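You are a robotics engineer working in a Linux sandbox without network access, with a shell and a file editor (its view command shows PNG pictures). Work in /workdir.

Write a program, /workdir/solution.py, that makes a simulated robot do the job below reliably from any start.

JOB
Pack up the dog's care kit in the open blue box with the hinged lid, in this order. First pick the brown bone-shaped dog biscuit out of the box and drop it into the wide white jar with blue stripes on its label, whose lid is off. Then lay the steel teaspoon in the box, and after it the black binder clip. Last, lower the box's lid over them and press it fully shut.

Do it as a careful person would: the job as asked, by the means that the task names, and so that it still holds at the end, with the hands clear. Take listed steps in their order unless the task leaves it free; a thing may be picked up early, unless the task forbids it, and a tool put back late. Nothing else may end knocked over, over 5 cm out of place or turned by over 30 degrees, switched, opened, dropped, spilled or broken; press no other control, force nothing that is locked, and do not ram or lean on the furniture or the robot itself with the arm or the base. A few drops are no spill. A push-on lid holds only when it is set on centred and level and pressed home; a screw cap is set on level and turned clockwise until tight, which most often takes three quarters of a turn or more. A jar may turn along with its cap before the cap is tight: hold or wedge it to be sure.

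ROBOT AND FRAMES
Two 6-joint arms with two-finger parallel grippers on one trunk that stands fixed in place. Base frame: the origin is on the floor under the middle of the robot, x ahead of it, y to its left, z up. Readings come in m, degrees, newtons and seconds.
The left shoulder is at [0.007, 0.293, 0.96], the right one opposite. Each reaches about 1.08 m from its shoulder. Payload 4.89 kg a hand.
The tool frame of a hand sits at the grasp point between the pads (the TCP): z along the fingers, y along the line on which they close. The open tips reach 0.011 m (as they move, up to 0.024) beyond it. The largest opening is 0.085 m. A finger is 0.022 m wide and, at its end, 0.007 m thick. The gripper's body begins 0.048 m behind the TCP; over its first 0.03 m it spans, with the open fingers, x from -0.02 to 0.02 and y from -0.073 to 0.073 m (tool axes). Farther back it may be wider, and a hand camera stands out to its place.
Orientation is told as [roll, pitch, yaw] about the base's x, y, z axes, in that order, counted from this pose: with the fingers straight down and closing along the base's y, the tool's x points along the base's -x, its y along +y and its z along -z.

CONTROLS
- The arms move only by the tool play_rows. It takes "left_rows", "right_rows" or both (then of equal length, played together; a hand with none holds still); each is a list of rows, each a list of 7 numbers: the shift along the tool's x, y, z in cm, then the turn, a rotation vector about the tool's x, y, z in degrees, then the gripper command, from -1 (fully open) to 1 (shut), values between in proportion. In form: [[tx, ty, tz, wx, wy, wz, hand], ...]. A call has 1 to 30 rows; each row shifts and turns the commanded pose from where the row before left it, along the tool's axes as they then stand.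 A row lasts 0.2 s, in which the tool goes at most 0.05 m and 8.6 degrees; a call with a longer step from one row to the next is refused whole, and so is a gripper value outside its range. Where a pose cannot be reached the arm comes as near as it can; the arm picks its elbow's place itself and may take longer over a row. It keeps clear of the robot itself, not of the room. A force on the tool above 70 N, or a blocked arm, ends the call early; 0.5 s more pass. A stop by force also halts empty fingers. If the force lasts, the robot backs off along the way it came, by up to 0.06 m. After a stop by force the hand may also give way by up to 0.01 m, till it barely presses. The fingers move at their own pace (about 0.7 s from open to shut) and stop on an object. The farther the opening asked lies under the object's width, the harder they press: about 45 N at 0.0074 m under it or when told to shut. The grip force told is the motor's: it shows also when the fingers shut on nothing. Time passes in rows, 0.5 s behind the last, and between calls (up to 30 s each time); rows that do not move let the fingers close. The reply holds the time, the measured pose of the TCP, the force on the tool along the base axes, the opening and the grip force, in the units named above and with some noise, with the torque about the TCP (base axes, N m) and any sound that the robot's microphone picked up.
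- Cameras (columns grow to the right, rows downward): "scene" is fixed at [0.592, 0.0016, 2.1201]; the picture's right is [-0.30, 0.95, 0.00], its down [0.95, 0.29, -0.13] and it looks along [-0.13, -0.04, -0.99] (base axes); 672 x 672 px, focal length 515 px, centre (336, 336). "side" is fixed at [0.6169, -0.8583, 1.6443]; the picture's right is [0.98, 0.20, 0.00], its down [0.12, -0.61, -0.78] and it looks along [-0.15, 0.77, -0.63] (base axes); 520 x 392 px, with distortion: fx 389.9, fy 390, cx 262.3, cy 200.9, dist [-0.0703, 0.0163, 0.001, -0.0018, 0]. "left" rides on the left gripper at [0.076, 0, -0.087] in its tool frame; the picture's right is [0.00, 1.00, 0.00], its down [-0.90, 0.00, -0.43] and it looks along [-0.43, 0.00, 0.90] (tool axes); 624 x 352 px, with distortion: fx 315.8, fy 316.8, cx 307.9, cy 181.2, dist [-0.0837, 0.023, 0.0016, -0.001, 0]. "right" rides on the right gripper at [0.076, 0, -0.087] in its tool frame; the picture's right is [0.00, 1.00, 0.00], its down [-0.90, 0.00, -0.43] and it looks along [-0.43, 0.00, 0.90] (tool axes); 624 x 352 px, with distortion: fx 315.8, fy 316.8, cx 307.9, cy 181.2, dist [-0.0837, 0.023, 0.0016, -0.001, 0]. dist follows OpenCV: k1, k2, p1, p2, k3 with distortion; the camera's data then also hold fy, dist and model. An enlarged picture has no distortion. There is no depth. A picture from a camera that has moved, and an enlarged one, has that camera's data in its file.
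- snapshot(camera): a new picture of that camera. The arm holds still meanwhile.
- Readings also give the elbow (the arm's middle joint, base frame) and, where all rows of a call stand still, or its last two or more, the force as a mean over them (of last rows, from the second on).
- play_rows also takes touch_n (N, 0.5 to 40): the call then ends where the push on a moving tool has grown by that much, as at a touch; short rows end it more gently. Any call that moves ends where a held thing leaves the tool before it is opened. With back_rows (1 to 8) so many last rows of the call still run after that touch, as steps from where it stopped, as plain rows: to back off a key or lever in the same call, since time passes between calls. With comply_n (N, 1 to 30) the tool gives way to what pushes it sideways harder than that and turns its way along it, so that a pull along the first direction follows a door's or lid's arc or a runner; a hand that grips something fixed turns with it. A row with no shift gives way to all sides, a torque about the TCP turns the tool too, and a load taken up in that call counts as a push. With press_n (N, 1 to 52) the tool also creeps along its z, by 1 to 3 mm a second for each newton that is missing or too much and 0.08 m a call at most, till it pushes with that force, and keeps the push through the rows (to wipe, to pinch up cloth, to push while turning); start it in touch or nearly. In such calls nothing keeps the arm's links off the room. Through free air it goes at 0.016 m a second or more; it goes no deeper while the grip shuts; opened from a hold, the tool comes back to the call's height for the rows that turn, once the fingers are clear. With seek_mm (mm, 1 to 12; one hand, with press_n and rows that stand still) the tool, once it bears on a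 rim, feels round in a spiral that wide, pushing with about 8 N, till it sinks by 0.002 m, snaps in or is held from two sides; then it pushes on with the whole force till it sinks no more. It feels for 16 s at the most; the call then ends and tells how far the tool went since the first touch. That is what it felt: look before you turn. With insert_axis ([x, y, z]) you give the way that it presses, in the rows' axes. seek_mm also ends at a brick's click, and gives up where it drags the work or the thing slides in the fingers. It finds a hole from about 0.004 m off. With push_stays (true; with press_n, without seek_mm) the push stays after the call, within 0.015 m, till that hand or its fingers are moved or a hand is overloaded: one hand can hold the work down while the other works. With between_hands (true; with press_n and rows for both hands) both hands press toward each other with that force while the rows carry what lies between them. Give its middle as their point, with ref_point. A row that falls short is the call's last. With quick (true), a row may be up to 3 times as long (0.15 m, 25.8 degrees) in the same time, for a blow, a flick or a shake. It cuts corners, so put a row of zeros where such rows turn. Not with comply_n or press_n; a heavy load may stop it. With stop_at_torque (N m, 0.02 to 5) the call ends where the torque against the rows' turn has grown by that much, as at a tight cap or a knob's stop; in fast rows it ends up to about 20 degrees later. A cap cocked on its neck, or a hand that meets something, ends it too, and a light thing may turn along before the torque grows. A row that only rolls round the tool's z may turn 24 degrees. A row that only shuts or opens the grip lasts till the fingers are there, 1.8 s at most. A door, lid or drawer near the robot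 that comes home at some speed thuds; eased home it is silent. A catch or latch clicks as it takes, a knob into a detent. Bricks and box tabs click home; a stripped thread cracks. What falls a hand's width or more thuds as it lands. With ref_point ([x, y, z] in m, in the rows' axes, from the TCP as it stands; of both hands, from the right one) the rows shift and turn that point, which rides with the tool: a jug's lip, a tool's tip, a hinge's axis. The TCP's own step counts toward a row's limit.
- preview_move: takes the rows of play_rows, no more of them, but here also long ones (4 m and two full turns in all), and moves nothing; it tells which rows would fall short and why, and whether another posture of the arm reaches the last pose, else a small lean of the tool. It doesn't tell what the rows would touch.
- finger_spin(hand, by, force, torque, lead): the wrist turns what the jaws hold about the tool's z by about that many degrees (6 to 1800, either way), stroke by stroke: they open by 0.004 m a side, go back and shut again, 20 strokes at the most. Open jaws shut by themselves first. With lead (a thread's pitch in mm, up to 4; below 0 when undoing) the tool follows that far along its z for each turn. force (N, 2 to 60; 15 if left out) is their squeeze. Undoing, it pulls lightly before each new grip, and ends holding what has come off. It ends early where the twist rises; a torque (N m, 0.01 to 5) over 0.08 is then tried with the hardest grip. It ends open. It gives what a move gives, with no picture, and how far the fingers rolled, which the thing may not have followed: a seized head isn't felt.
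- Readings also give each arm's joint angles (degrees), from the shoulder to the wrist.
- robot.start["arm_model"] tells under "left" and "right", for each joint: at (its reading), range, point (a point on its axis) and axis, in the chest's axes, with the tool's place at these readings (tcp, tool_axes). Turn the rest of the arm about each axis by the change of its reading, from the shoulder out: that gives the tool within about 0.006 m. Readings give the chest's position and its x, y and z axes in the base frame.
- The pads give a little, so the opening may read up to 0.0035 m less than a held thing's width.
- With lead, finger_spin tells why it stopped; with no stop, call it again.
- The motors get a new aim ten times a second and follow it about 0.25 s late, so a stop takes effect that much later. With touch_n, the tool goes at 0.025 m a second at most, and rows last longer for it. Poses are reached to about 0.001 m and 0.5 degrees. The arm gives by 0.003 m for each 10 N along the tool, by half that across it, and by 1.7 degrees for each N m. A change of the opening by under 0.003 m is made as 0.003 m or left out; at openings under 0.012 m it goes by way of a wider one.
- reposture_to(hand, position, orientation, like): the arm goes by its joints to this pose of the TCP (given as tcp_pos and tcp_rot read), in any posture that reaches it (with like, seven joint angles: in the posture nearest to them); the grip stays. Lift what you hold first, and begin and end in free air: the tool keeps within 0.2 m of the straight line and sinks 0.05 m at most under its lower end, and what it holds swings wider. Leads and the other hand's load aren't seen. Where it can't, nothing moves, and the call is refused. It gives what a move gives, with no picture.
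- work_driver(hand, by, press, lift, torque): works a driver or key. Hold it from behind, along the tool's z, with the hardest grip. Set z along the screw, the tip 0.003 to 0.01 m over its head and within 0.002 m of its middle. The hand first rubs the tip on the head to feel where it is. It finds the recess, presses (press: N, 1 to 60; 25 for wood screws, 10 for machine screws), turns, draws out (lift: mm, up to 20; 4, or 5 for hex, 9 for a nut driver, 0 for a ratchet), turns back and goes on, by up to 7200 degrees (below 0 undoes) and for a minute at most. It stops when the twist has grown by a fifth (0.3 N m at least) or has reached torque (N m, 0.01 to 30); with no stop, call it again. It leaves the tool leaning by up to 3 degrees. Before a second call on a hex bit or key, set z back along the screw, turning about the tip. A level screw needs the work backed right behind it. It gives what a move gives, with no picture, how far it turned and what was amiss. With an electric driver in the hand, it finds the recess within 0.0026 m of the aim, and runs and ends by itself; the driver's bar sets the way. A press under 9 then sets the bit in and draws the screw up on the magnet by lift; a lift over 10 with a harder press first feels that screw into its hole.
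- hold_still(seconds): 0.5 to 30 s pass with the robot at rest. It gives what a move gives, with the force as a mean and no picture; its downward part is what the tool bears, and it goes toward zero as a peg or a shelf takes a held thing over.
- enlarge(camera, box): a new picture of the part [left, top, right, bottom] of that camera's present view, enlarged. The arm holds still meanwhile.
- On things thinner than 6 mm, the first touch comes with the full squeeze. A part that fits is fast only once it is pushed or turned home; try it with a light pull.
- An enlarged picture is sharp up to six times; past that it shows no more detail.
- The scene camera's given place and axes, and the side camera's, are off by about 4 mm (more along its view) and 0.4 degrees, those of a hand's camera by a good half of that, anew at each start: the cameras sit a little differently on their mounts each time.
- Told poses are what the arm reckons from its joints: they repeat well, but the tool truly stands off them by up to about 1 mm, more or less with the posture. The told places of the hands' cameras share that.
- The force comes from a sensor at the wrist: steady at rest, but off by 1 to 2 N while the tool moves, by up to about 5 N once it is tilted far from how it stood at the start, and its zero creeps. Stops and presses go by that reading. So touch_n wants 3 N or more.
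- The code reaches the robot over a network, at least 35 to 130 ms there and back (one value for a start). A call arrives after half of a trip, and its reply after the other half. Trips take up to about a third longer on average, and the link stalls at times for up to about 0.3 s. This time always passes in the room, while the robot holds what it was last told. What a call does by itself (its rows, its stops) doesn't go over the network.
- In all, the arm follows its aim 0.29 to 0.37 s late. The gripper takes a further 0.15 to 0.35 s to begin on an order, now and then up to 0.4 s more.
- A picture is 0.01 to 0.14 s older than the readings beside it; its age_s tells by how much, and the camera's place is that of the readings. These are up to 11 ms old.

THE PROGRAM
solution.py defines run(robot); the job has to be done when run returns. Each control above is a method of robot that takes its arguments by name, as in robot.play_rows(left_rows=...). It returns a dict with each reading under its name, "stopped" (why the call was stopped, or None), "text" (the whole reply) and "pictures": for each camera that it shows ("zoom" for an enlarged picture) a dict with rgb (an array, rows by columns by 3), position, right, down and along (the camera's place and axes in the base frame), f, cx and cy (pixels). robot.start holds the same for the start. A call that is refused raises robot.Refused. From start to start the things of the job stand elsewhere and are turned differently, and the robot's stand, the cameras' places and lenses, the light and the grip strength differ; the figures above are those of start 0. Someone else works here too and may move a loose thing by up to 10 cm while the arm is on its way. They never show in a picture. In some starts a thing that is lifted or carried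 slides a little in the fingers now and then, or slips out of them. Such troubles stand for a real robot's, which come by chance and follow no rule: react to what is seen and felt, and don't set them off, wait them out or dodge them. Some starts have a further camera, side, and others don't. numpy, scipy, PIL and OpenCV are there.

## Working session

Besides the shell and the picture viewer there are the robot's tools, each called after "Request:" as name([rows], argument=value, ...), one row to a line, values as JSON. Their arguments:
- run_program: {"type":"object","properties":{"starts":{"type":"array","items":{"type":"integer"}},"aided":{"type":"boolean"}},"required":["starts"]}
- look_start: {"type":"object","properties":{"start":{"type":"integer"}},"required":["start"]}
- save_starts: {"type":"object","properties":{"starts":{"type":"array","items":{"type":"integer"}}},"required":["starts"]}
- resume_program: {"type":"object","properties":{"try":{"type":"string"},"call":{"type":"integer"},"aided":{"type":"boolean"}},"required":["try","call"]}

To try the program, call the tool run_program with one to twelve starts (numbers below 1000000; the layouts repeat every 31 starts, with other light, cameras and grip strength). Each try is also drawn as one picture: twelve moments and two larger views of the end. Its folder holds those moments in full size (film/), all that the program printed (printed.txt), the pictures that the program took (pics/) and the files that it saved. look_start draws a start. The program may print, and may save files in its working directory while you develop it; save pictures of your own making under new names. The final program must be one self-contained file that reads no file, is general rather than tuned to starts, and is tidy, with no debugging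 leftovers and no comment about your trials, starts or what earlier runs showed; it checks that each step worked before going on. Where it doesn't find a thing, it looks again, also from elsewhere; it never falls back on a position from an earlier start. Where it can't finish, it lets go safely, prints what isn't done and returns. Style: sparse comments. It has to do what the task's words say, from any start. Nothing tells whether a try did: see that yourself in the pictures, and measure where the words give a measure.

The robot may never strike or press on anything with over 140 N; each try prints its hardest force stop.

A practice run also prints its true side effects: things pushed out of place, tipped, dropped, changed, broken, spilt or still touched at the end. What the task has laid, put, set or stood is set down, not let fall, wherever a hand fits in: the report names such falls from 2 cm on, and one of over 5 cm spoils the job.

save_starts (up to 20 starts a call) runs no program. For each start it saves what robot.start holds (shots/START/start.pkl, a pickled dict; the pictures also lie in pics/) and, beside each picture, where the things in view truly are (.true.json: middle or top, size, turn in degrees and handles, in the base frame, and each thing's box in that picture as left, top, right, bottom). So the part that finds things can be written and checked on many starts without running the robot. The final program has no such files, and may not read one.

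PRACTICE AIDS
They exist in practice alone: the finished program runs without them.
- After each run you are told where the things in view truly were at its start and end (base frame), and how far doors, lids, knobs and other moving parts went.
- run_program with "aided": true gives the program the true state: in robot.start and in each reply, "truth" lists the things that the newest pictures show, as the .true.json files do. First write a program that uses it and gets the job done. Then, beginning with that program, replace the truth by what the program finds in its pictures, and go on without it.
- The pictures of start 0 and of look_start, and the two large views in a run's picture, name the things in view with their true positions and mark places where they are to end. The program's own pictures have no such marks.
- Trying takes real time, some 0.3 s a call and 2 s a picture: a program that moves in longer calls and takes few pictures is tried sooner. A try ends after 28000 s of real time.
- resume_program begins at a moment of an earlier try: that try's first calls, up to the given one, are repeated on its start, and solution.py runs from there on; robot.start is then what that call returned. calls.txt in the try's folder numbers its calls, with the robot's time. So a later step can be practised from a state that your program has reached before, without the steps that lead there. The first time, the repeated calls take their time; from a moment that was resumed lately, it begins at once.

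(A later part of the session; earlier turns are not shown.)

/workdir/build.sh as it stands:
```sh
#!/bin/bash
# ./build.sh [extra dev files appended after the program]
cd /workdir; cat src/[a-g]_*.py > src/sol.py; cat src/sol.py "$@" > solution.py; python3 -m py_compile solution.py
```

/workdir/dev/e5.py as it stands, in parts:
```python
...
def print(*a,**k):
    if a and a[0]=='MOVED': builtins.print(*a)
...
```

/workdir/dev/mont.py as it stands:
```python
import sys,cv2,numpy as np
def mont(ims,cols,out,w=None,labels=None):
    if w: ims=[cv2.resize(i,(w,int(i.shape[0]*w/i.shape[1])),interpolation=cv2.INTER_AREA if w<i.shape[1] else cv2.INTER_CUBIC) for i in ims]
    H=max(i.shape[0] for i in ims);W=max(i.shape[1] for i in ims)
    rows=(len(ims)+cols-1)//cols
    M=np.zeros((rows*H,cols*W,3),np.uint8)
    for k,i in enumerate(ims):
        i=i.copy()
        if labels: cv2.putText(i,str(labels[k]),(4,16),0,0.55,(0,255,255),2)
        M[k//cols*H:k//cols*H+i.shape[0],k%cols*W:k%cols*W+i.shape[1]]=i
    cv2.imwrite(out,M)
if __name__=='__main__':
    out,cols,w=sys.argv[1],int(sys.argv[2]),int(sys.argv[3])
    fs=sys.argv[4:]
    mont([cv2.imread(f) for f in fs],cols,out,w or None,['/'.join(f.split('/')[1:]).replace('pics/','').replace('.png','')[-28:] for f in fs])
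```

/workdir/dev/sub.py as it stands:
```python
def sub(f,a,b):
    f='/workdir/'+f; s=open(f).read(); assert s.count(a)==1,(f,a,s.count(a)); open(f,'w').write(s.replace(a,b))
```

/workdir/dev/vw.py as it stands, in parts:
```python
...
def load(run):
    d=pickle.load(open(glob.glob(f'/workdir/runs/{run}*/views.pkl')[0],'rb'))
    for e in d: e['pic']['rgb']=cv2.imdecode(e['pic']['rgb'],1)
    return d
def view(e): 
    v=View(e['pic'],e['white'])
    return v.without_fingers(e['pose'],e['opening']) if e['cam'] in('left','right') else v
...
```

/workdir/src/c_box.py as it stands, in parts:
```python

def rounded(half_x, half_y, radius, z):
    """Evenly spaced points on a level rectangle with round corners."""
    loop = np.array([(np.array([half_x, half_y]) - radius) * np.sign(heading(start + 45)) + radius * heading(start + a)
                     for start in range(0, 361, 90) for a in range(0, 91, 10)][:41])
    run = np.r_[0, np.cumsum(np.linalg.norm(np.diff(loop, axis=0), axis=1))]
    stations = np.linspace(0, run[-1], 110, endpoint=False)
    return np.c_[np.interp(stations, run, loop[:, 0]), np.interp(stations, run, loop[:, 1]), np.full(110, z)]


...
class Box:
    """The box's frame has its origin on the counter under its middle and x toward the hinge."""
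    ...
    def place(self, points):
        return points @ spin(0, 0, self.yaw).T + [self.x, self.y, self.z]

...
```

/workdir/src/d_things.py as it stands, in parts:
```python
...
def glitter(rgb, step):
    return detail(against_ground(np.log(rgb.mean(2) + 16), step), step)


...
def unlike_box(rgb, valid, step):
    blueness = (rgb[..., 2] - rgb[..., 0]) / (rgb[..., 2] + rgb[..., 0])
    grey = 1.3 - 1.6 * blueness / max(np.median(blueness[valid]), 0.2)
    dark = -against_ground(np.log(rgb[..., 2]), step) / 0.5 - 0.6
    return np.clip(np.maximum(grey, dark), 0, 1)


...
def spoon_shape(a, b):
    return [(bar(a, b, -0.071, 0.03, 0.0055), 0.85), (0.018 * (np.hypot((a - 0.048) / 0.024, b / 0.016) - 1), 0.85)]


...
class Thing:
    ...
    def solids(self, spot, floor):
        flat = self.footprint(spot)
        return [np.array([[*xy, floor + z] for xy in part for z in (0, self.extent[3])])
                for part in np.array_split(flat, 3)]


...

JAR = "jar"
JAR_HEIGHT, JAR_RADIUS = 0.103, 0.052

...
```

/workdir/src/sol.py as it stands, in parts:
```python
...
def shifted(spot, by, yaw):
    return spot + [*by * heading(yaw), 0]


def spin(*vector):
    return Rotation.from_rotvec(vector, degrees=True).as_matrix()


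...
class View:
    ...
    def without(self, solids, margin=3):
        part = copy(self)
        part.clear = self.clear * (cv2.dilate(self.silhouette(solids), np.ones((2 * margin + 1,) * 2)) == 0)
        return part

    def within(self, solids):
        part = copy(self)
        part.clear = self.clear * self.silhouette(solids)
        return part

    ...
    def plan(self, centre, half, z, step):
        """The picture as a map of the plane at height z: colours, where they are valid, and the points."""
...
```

View /workdir/runs/026_start66/film.png

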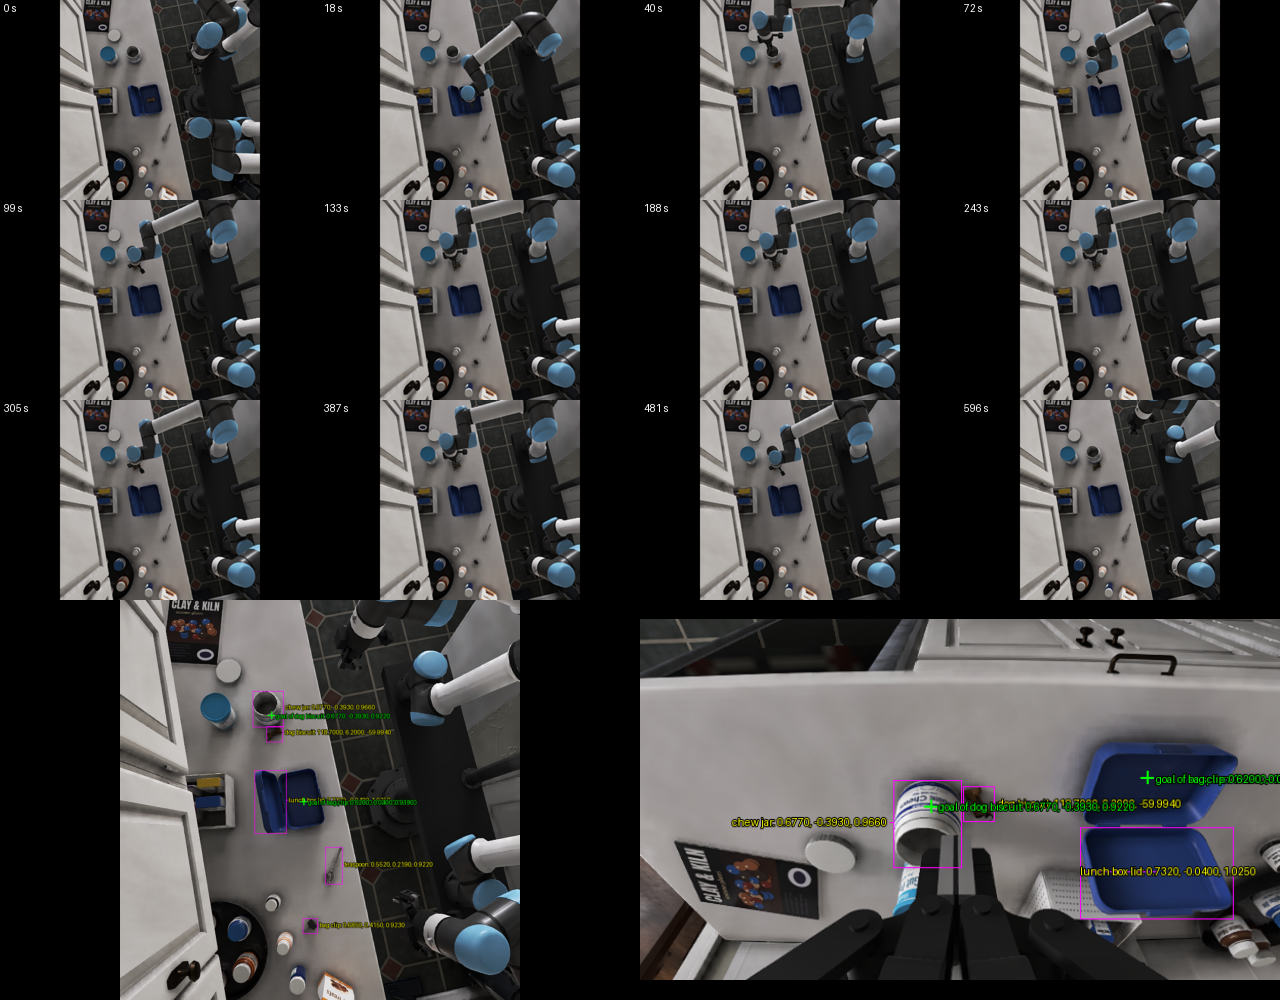

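```bash
cd /workdir && grep -vE 'route|vantage|move > False' runs/026_start66/log.txt | cut -c1-150 | sed -n '14,75p'; cat dev/vw.py
```

```text
12 LOOK 4 right X(0.620 -0.040 0.936 -90.0 0)
12 spot_in v4 biscuit [.6215 -.0416 0] .1200 > (.8052,[.6205 -.0406 -178])
12 hold > Hold(off 0.000 t180 op 0.045 p0 r0) pen 0.00
15 grip .0450 > None R [.6203 -.0401 1.0565 0 0 -0] op .0452 0 Fz .2000
16 LOOK 5 right
16 spot_in v5 biscuit [.6205 -.0406 -178] .0200 > (.7161,[.6205 -.0406 -178])
23 move > True R [.6201 -.0404 .9407 -0 0 1] op .0452 .1000 Fz .6000
24 LOOK 6 right X(0.620 -0.040 0.937 -90.0 0)
24 spot_in v6 biscuit [.6205 -.0406 -178] .0120 > (.6455,[.6195 -.0406 -180])
26 grip .0260 > None R [.6200 -.0402 .9440 -0 0 1] op .0280 9.2 Fz -.2000
28 pick biscuit R > R Box(0.6215 -0.0416 0.9147 0.2 103.4) [2s]
28 jar_pose > [.6780 -.3970 1.0136 0 0 30] pen 0.00
28 low_road > [.6248 -.0691 .9685 -0 0 4] pen 0.00
36 grip .0400 > None R [.6660 -.3238 1.0740 0 0 24] op .0404 .1000 Fz .2000 heard: thud
36 INJECT [.6660 -.3238 1.0740 0 0 24]
37 grip .0260 > None R [.6660 -.3238 1.0740 0 0 24] op .0264 .1000 Fz .2000
37 drop_in_jar RAISED the biscuit slipped out of the fingers
40 grip .0520 > None R [.6779 -.3972 1.1025 0 -0 0] op .0524 .1000 Fz -.1000
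40 LOOK 7 right B(0.666 -0.324 0.921 22.0 0)
40 spot_in v7 jar [.6780 -.3970 0] .1200 > (.9073,[.6750 -.3955 0])
44 LOOK 8 right
44 spot_in v8 jar [.6750 -.3955 0] .1200 > (.8284,[.6765 -.3985 0])
44 in_jar R > False
47 LOOK 9 right
47 spot_in v9 biscuit [.6660 -.3238 -156] .1200 > (.7690,[.6650 -.3248 -158])
47 LOOK 10 right
47 spot_in v10 biscuit [.6650 -.3248 -158] .1200 > (.7633,[.6650 -.3248 -158])
47 hold > None pen -1.00
47 drag > ([.6634 -.3209 .9525 -9 -4 -68],[.7034 -.2516 .9525 -9 -4 -68]) pen 0.02
51 grip 0 > None R [.6655 -.3238 1.0544 -0 0 0] op 0 23 Fz .1000
55 LOOK 11 right
55 spot_in v11 biscuit [.6650 -.3248 -158] .0200 > (.6800,[.6650 -.3238 -159])
66 move > True R [.6632 -.3210 .9524 -9 -4 -68] op 0 23 Fz 1.3000
78 grip .0520 > None R [.6655 -.3245 1.0549 0 0 -0] op .0520 .1000 Fz -.3000
78 LOOK 12 right B(118.700 6.200 -59.994 22.0 0)
78 spot_in v12 biscuit [.6650 -.3248 -158] .1200 > (.7196,[.6720 -.3138 -158])
78 hold > None pen -1.00
78 drag > ([.6704 -.3099 .9525 -9 -4 -68],[.6954 -.2666 .9525 -9 -4 -68]) pen 0.00
81 grip 0 > None R [.6655 -.3245 1.0549 0 0 -0] op 0 23 Fz -.6000
84 LOOK 13 right
84 spot_in v13 biscuit [.6720 -.3138 -158] .0200 > (.6377,[.6720 -.3128 -158])
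104 grip .0520 > None R [.6721 -.3138 1.0544 0 0 -0] op .0524 .1000 Fz -.6000
104 LOOK 14 right
104 spot_in v14 biscuit [.6720 -.3138 -158] .1200 > (.7393,[.6720 -.3138 -159])
104 hold > None pen -1.00
104 drag > ([.6705 -.3099 .9525 -9 -4 -69],[.6705 -.2599 .9525 -9 -4 -69]) pen 0.00
106 grip 0 > None R [.6721 -.3138 1.0544 0 0 -0] op 0 25 Fz -.6000
110 LOOK 15 right
110 spot_in v15 biscuit [.6720 -.3138 -159] .0200 > (.6447,[.6730 -.3128 -159])
130 grip .0520 > None R [.6722 -.3143 1.0551 0 -0 0] op .0520 0 Fz -.3000
130 LOOK 16 right
130 spot_in v16 biscuit [.6720 -.3138 -159] .1200 > (.7289,[.6720 -.3138 -159])
130 hold > None pen -1.00
130 drag > ([.6705 -.3099 .9525 -9 -4 -69],[.6705 -.2599 .9525 -9 -4 -69]) pen 0.00
133 grip 0 > None R [.6722 -.3143 1.0551 0 -0 0] op 0 25 Fz -.7000
136 LOOK 17 right
136 spot_in v17 biscuit [.6720 -.3138 -159] .0200 > (.6399,[.6730 -.3128 -158])
151 pick RAISED the biscuit was not seen lying still and free
156 grip .0520 > None R [.6764 -.3982 1.1028 0 -0 0] op .0520 .1000 Fz -.3000
156 LOOK 18 right
156 spot_in v18 jar [.6765 -.3985 0] .1200 > (.8954,[.6750 -.3955 0])
160 LOOK 19 right
import sys,pickle,glob,cv2,numpy as np
sys.path[:0]=['/workdir/src','/workdir/dev']
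from sol import *
from mont import mont
def load(run):
    d=pickle.load(open(glob.glob(f'/workdir/runs/{run}*/views.pkl')[0],'rb'))
    for e in d: e['pic']['rgb']=cv2.imdecode(e['pic']['rgb'],1)
    return d
def view(e): 
    v=View(e['pic'],e['white'])
    return v.without_fingers(e['pose'],e['opening']) if e['cam'] in('left','right') else v
if __name__=='__main__':
    d=load(sys.argv[1]); ids=[int(a) for a in sys.argv[2].split(',')] if len(sys.argv)>2 else range(len(d))
    print(len(d))
    mont([d[i]['pic']['rgb'][...,::-1] for i in ids],int(sys.argv[3]) if len(sys.argv)>3 else 3,'/tmp/m.png',int(sys.argv[4]) if len(sys.argv)>4 else 480,[f"{i} {d[i]['cam']} t{d[i]['time']:.0f}" for i in ids])
```

```bash
cd /workdir && awk '$1>=51 && $1<=78' runs/026_start66/log.txt | cut -c1-150; grep -nE "^ *(3[0-9]|4[0-5])[ .:]" runs/026_start66/calls.txt | cut -c1-220; ls runs/026_start66
```

```text
51 grip 0 > None R [.6655 -.3238 1.0544 -0 0 0] op 0 23 Fz .1000
51 route > ([.6655 -.3238 1.0575 -0 0 0],[.6634 -.3209 1.0575 -9 -4 -68],[.6634 -.3209 .9975 -9 -4 -68]) pen 0.42
55 move > False R [.6641 -.3204 .9975 -9 -4 -68] op 0 23 Fz .3000
55 LOOK 11 right
55 spot_in v11 biscuit [.6650 -.3248 -158] .0200 > (.6800,[.6650 -.3238 -159])
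57 move > False R [.6628 -.3209 .9727 -9 -4 -68] op 0 23 Fz 0
66 move > True R [.6632 -.3210 .9524 -9 -4 -68] op 0 23 Fz 1.3000
72 move > False R [.7014 -.2521 .9513 -9 -4 -68] op 0 23 Fz -.2000 heard: crash
74 move > False R [.7016 -.2520 .9967 -9 -4 -68] op 0 22 Fz -.5000
74 vantage > [.6650 -.3248 1.0547 0 0 0] pen 0.01
74 route > ([.6650 -.3248 1.0547 0 0 0]) pen 0.00
76 move > False R [.6660 -.3246 1.0550 0 0 -0] op 0 23 Fz -.3000
78 grip .0520 > None R [.6655 -.3245 1.0549 0 0 -0] op .0520 .1000 Fz -.3000
78 LOOK 12 right B(118.700 6.200 -59.994 22.0 0)
78 spot_in v12 biscuit [.6650 -.3248 -158] .1200 > (.7196,[.6720 -.3138 -158])
78 hold > None pen -1.00
78 drag > ([.6704 -.3099 .9525 -9 -4 -68],[.6954 -.2666 .9525 -9 -4 -68]) pen 0.00
30:30 47.4 s play_rows
31:31 47.5 s snapshot
32:32 48.6 s snapshot
33:33 51.3 s play_rows
34:34 54.8 s play_rows
35:35 54.9 s snapshot
36:36 57.1 s play_rows
37:37 63.8 s play_rows
38:38 65.8 s play_rows
39:39 72.1 s play_rows
40:40 73.8 s play_rows
41:41 76.4 s play_rows
42:42 77.9 s play_rows
43:43 78.0 s snapshot
44:44 80.8 s play_rows
45:45 83.8 s play_rows
calls.txt
film
film.png
log.txt
pics
printed.txt
solution.py
views.pkl
```

```bash
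cd /workdir && grep -vE 'route|vantage|move > False' runs/026_start64/log.txt | cut -c1-150 | grep -n "INJECT" ; grep -vE 'route|vantage|move > False' runs/026_start64/log.txt | cut -c1-150 | tail -60 | head -40
```

```text
30:43 INJECT [.6186 -.1190 1.0724 -0 0 1]
94:171 INJECT [.6011 .0695 1.0253 0 0 -69]
147:264 INJECT [.5920 .0419 1.0078 0 -0 -52]
218 LOOK 27 right
218 fit_box > (Box(0.6174 -0.0443 0.9144 -0.1 102.9),.9582)
218 spot_in v26 spoon [.6174 -.0443] .1200 > (.7975,[.5954 -.0443 70]) [2s]
218 strays L (spoon) > () [3s]
225 LOOK 28 left
225 spot_in v28 clip [.6750 0] (.2100,.7000) () > (.8234,[.5200 .3780 -146]) [4s]
225 LOOK 29 scene
225 spot_in v29 clip [.6750 0] (.2100,.7000) () > (.7627,[.5220 .3820 -138]) [4s]
225 spot_in v29 clip [.5200 .3780 -146] .0160 > (.7627,[.5220 .3820 -138])
225 spot_in v28 clip [.5220 .3820 -138] .0160 > (.8234,[.5200 .3780 -146])
225 search clip L () > [.5200 .3780 -146] [9s]
236 LOOK 30 left
236 spot_in v30 clip [.5200 .3780 -146] .1200 > (.7946,[.5200 .3780 -146])
236 hold > Hold(off 0.000 t180 op 0.049 p0 r0) pen 0.00
239 grip .0490 > None L [.5196 .3790 1.0548 0 -0 -0] op .0490 0 Fz .9000
241 LOOK 31 left
241 spot_in v31 clip [.5200 .3780 -146] .0200 > (.7571,[.5220 .3780 -142])
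248 move > True L [.5214 .3779 .9361 0 0 38] op .0490 0 Fz 1.9
249 LOOK 32 left
249 spot_in v32 clip [.5220 .3780 -142] .0120 > (.5525,[.5230 .3800 -142])
251 grip 0 > None L [.5213 .3778 .9391 0 0 38] op .0320 29 Fz .5000
254 pick clip L > L Box(0.6174 -0.0443 0.9148 -0.1 102.9) [11s]
254 berth > [.6233 -.0988 90] pen 0.09
254 low_road > [.5775 .1152 .9645 0 0 -33] pen 0.09
264 grip .0440 > None L [.5920 .0419 1.0078 0 -0 -52] op .0439 0 Fz .2000
264 INJECT [.5920 .0419 1.0078 0 -0 -52]
267 grip 0 > None L [.5920 .0419 1.0078 0 -0 -52] op 0 24 Fz .3000
267 lay_in_box RAISED the clip slipped out of the fingers
271 grip .0520 > None L [.5926 .0419 1.0596 -0 0 0] op .0520 0 Fz .7000
271 LOOK 33 left S(0.596 -0.043 0.926 69.0 13) C(0.576 -0.004 0.927 162.0 0)
271 spot_in v33 clip [.5921 .0420 -232] .1200 > (.6519,[.5754 .0057 -104])
274 grip 0 > None L [.5926 .0419 1.0597 -0 0 0] op 0 22 Fz .7000
285 grip .0520 > None L [.5757 .0061 1.0588 -0 -0 -0] op .0524 0 Fz .1000
285 LOOK 34 left
285 spot_in v34 clip [.5754 .0057 -104] .1200 > (.5867,[.5764 .0077 -105]) [2s]
288 LOOK 35 left
288 spot_in v35 clip [.5764 .0077 -105] .1200 > (.5793,[.5764 .0077 -105])
288 hold > None pen -1.00
288 drag RAISED there is no room for the hand at the clip
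288 pick RAISED there is no room for the hand at the clip
```

```bash
cd /workdir && for s in 63 65; do grep -vE 'route|vantage|move > False' runs/026_start$s/log.txt | cut -c1-140 | grep -A14 "INJECT"; done; python3 - <<'P'
import sys
sys.path[:0]=['src','dev']
from vw import *
ims=[];lab=[]
for run in('026_start63','026_start65'):
    d=load(run)
    k=[i for i,e in enumerate(d) if any(t['name']=='teaspoon' and t['centre'][2]>0.94 and not e['held'] for t in e['truth'] or [] if 'centre' in t)]
    print(k[:10])
    for i in k[:3]: ims.append(d[i]['pic']['rgb'][...,::-1]);lab.append(f'{run} {i}')
mont(ims,3,'/tmp/m.png',520,lab)
P
```

```text
92 INJECT [.5939 .0826 1.0103 0 0 69]
93 grip 0 > None L [.5939 .0826 1.0103 0 0 69] op 0 30 Fz .6000
93 lay_in_box RAISED the spoon slipped out of the fingers
98 grip .0520 > None L [.5968 .0899 1.0587 -0 -0 -0] op .0525 .2000 Fz .2000
98 LOOK 14 left S(0.599 0.127 0.951 64.0 32)
98 spot_in v14 spoon [.5968 .0901 69] .1200 > (.4395,[.6028 .1171 75]) [3s]
103 LOOK 15 left
103 spot_in v15 spoon [.6700 0] (.2100,.7000) () > (.4357,[.6154 .0977 -94]) [5s]
103 LOOK 16 scene
103 spot_in v16 spoon [.6700 0] (.2100,.7000) () > (.5245,[.5820 .1320 52]) [4s]
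103 spot_in v16 spoon [.6154 .0977 -94] .0160 > (.3440,[.5974 .1167 76])
103 spot_in v15 spoon [.5820 .1320 52] .0160 > (.2947,[.5720 .1480 27])
117 LOOK 17 left
117 spot_in v17 spoon [.6700 0] (.2100,.7000) () > (.4285,[.6090 .2060 -81]) [4s]
117 spot_in v17 spoon [.6154 .0977 -94] .0160 > (.4632,[.6264 .1157 104]) [2s]
[14, 15, 16, 17, 18, 19, 20, 21, 22, 23]
[14, 15, 16, 17, 18, 19, 20, 21, 22, 23]
```

View /tmp/m.png

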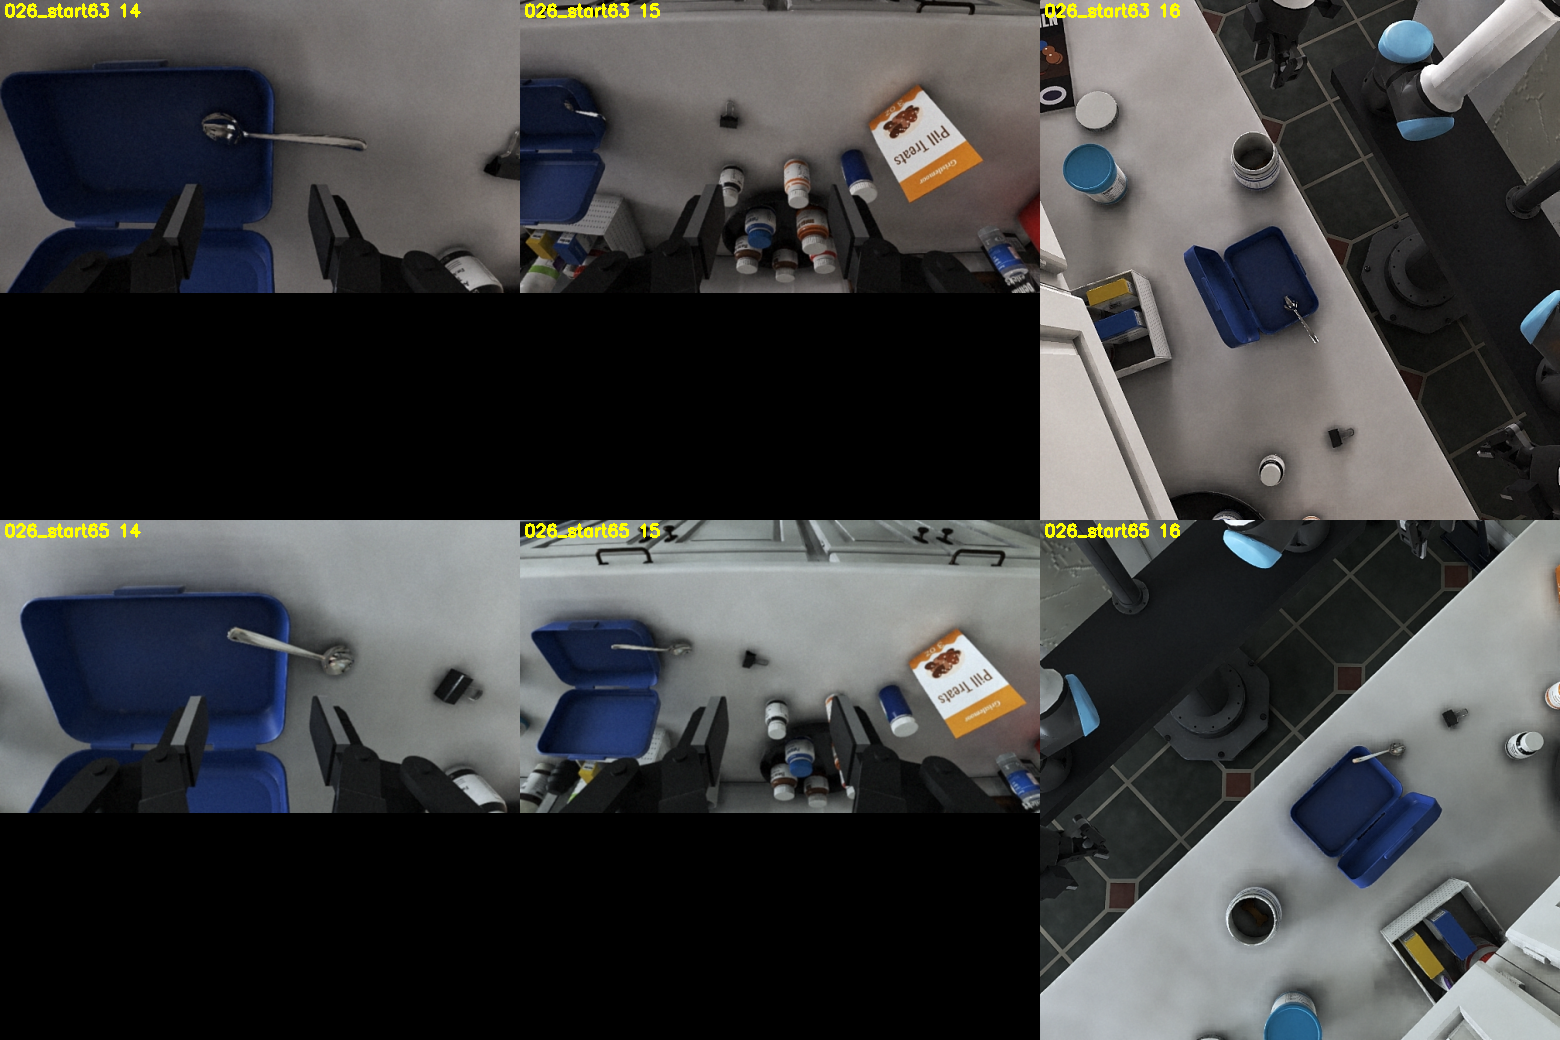

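```bash
cd /workdir && python3 - <<'P'
import json,glob
f=sorted(glob.glob('shots/0/pics/*scene*.true.json'))[0]
d=json.load(open(f))
for t in (d if isinstance(d,list) else d.get('things',d)):
    if t['name'] in('dog biscuit','bag clip','teaspoon','chew jar'): print(t)
P
cat dev/sub.py; python3 - <<'P'
import sys
sys.path[:0]=['/workdir/src','/workdir/dev']
from vw import *
for run in('026_start63','026_start65'):
    d=load(run)
    for i in (14,17,18,25):
        e=d[i];print(run,i,e['cam'],np.round(e['box'],4),[ (t['centre'],t['yaw'],t['tilt']) for t in e['truth'] if t['name']=='teaspoon'])
P
```

```text
{'name': 'dog biscuit', 'centre': [0.62, -0.04, 0.925], 'size': [0.058, 0.028, 0.012], 'yaw': 0.0, 'tilt': 0, 'foot_top_z': [0.919, 0.931], 'box': [306, 400, 324, 427]}
{'name': 'chew jar', 'centre': [0.579, -0.431, 0.966], 'size': [0.104, 0.104, 0.103], 'yaw': -141.0, 'tilt': 0, 'foot_top_z': [0.915, 1.018], 'box': [126, 320, 184, 368]}
{'name': 'teaspoon', 'centre': [0.525, 0.165, 0.922], 'size': [0.14, 0.029, 0.014], 'yaw': -32.0, 'tilt': 0, 'foot_top_z': [0.915, 0.929], 'handles': [[0.509, 0.175, 0.922]], 'box': [388, 381, 435, 422]}
{'name': 'bag clip', 'centre': [0.604, 0.44, 0.923], 'size': [0.032, 0.053, 0.017], 'yaw': 136.0, 'tilt': 0, 'foot_top_z': [0.915, 0.932], 'box': [510, 460, 531, 485]}
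def sub(f,a,b):
    f='/workdir/'+f; s=open(f).read(); assert s.count(a)==1,(f,a,s.count(a)); open(f,'w').write(s.replace(a,b))
026_start63 14 left [ 5.711000e-01 -8.770000e-02  9.141000e-01 -6.220000e-02  1.041156e+02] [([0.552, 0.013, 0.957], -85.0, 33)]
026_start63 17 left [ 5.711000e-01 -8.770000e-02  9.141000e-01 -6.220000e-02  1.041156e+02] [([0.552, 0.013, 0.957], -85.0, 33)]
026_start63 18 left [ 5.711000e-01 -8.770000e-02  9.141000e-01 -6.220000e-02  1.041156e+02] [([0.552, 0.013, 0.957], -85.0, 33)]
026_start63 25 left [ 5.711000e-01 -8.770000e-02  9.141000e-01 -6.220000e-02  1.041156e+02] [([0.552, 0.013, 0.957], -85.0, 33)]
026_start65 14 left [6.224000e-01 1.170000e-02 9.151000e-01 1.595000e-01 1.044427e+02] [([0.599, 0.127, 0.951], 64.0, 32)]
026_start65 17 left [6.224000e-01 1.170000e-02 9.151000e-01 1.595000e-01 1.044427e+02] [([0.599, 0.127, 0.951], 64.0, 32)]
026_start65 18 left [6.224000e-01 1.170000e-02 9.151000e-01 1.595000e-01 1.044427e+02] [([0.599, 0.127, 0.951], 64.0, 32)]
026_start65 25 left [6.224000e-01 1.170000e-02 9.151000e-01 1.595000e-01 1.044427e+02] [([0.596, 0.131, 0.95], 76.0, 30)]
```

```bash
cd /workdir && python3 - <<'P'
import sys; sys.path.insert(0,'dev')
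from sub import sub
sub('src/d_things.py','''JAR = "jar"
''','''def locate_leaning(view, box):
    """The best fit of the spoon resting on the box's rim: score, its spot, and its offset where it crosses the rim."""
    step, z = 0.001, box.z + Box.RIM
    rgb, inside, points = view.within(box.solids(-0.004)[:1]).plan(box.middle, 0.22, z, step)
    evidence = np.where(inside, unlike_box(rgb, inside, step), 0.35)
    rgb, outside, _ = view.without(box.solids(0.004)).plan(box.middle, 0.22, z, step)
    evidence = np.where(outside, glitter(rgb, step), evidence)

    def seen(places):
        rays = places - view.origin
        flat = view.origin + rays * (z - view.origin[2]) / rays[..., 2:] - points[0, 0]
        return ndimage.map_coordinates(evidence, np.moveaxis(flat[..., :2] / step, -1, 0), order=0)

    a, b = np.mgrid[-0.084:0.085:0.004, -0.024:0.025:0.003].reshape(2, -1)
    distance = np.min([d for d, _ in spoon_shape(a, b)], 0)
    body, ring = distance < 0, np.abs(distance - 0.008) < 0.004
    yaws, best = np.arange(-180, 180, 3), (0.0, None, None)
    turns = np.array([spin(0, 0, yaw).T for yaw in yaws])
    rim = box.place(rounded(0.061, 0.0965, 0.017, Box.RIM, 300))
    for crossing, offset, low_end in product(rim[seen(rim) > 0.7], np.arange(-0.06, 0.061, 0.006), (0.07, -0.07, np.inf)):
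        if abs(low_end - offset) > 0.06:
            slope = 0.04 / (low_end - offset)
            places = np.c_[(a - offset) * np.sqrt(1 - slope ** 2), b, (offset - a) * slope]
            scores = seen(crossing + places[body] @ turns).mean(1) - seen(crossing + places[ring] @ turns).mean(1)
            if scores.max() > best[0]:
                yaw = yaws[scores.argmax()]
                best = (scores.max(), shifted(np.array([*crossing[:2], yaw]), -offset, yaw), offset)
    return best


JAR = "jar"
''')
sub('src/c_box.py','def rounded(half_x, half_y, radius, z):','def rounded(half_x, half_y, radius, z, count=110):')
sub('src/c_box.py','np.linspace(0, run[-1], 110, endpoint=False)','np.linspace(0, run[-1], count, endpoint=False)')
sub('src/c_box.py','np.full(110, z)]','np.full(count, z)]')
P
./build.sh; cat > dev/lean.py <<'P'
import sys,time
sys.path[:0]=['/workdir/src','/workdir/dev']
from vw import *
for arg in sys.argv[1:]:
    run,ids=arg.split(':')
    d=load(run)
    for i in map(int,ids.split(',')):
        e=d[i];t0=time.time();box=Box(*e['box'])
        s,spot,off=locate_leaning(view(e),box)
        print(run,i,e['cam'],np.round(e['pic']['position'],2),'%.2f'%s,spot if spot is None else np.round(spot,3),off and round(off,3),[ (t['centre'],t['yaw'],t['tilt']) for t in e['truth'] if t['name']=='teaspoon'],'%.1fs'%(time.time()-t0))
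P
python3 dev/lean.py 026_start63:14,15,17,18,10,11 026_start65:14,15,17,20,22,25,26,27,10,11 026_start64:26,33,34,20,21
```

```text
026_start63 14 left [0.48 0.   1.15] 0.65 [ 5.54e-01  9.00e-03 -8.10e+01] -0.0 [([0.552, 0.013, 0.957], -85.0, 33)] 0.5s
026_start63 15 left [0.32 0.35 1.33] 0.61 [ 5.54e-01  9.00e-03 -7.50e+01] -0.0 [([0.552, 0.013, 0.957], -85.0, 33)] 1.5s
026_start63 17 left [0.36 0.08 1.29] 0.61 [ 5.54e-01  9.00e-03 -8.10e+01] -0.0 [([0.552, 0.013, 0.957], -85.0, 33)] 1.2s
026_start63 18 left [0.46 0.25 1.29] 0.51 [ 5.54e-01  9.00e-03 -8.10e+01] -0.0 [([0.552, 0.013, 0.957], -85.0, 33)] 0.8s
026_start63 10 scene [0.59 0.1  1.99] 0.00 None None [([0.652, 0.11, 0.922], -81.0, 0)] 0.2s
026_start63 11 left [0.58 0.11 1.14] 0.00 None None [([0.652, 0.11, 0.922], -81.0, 0)] 0.2s
026_start65 14 left [0.52 0.09 1.15] 0.64 [ 0.598  0.13  66.   ] -0.024 [([0.599, 0.127, 0.951], 64.0, 32)] 0.8s
026_start65 15 left [0.32 0.35 1.34] 0.71 [ 0.599  0.131 69.   ] -0.024 [([0.599, 0.127, 0.951], 64.0, 32)] 1.0s
026_start65 17 left [0.36 0.08 1.29] 0.65 [ 0.597  0.125 69.   ] -0.018 [([0.599, 0.127, 0.951], 64.0, 32)] 0.9s
026_start65 20 left [0.58 0.01 1.07] 0.39 [ 0.595  0.131 75.   ] -0.024 [([0.596, 0.131, 0.95], 76.0, 30)] 0.4s
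026_start65 22 left [0.6  0.09 1.09] 0.55 [ 0.598  0.131 72.   ] -0.024 [([0.596, 0.131, 0.95], 76.0, 30)] 0.6s
026_start65 25 left [0.53 0.13 1.14] 0.70 [ 0.596  0.132 78.   ] -0.024 [([0.596, 0.131, 0.95], 76.0, 30)] 0.8s
026_start65 26 left [0.6  0.09 1.09] 0.56 [ 0.597  0.131 75.   ] -0.024 [([0.596, 0.131, 0.95], 76.0, 30)] 0.8s
026_start65 27 left [0.53 0.12 1.14] 0.68 [ 0.596  0.132 78.   ] -0.024 [([0.596, 0.131, 0.95], 76.0, 30)] 0.9s
026_start65 10 scene [ 0.6 -0.1  2. ] 0.14 [6.93e-01 5.70e-02 8.10e+01] -0.06 [([0.59, 0.192, 0.922], 41.0, 0)] 0.5s
026_start65 11 left [0.51 0.2  1.14] 0.00 None None [([0.59, 0.192, 0.922], 41.0, 0)] 0.1s
026_start64 26 left [ 0.54 -0.04  1.15] 0.00 None None [([0.596, -0.042, 0.926], 70.0, 13)] 0.1s
026_start64 33 left [0.52 0.04 1.15] 0.58 [ 5.74e-01  1.10e-02 -1.20e+01] -0.018 [([0.596, -0.043, 0.926], 69.0, 13)] 2.5s
026_start64 34 left [0.5  0.01 1.15] 0.50 [ 5.74e-01  1.10e-02 -1.20e+01] -0.018 [([0.596, -0.043, 0.926], 69.0, 13)] 4.6s
026_start64 20 left [0.61 0.19 1.03] 0.00 None None [([0.682, 0.179, 0.922], 168.0, 0)] 0.1s
026_start64 21 left [0.52 0.08 1.14] 0.00 None None [([0.637, 0.087, 0.922], 156.0, 13)] 0.1s
```

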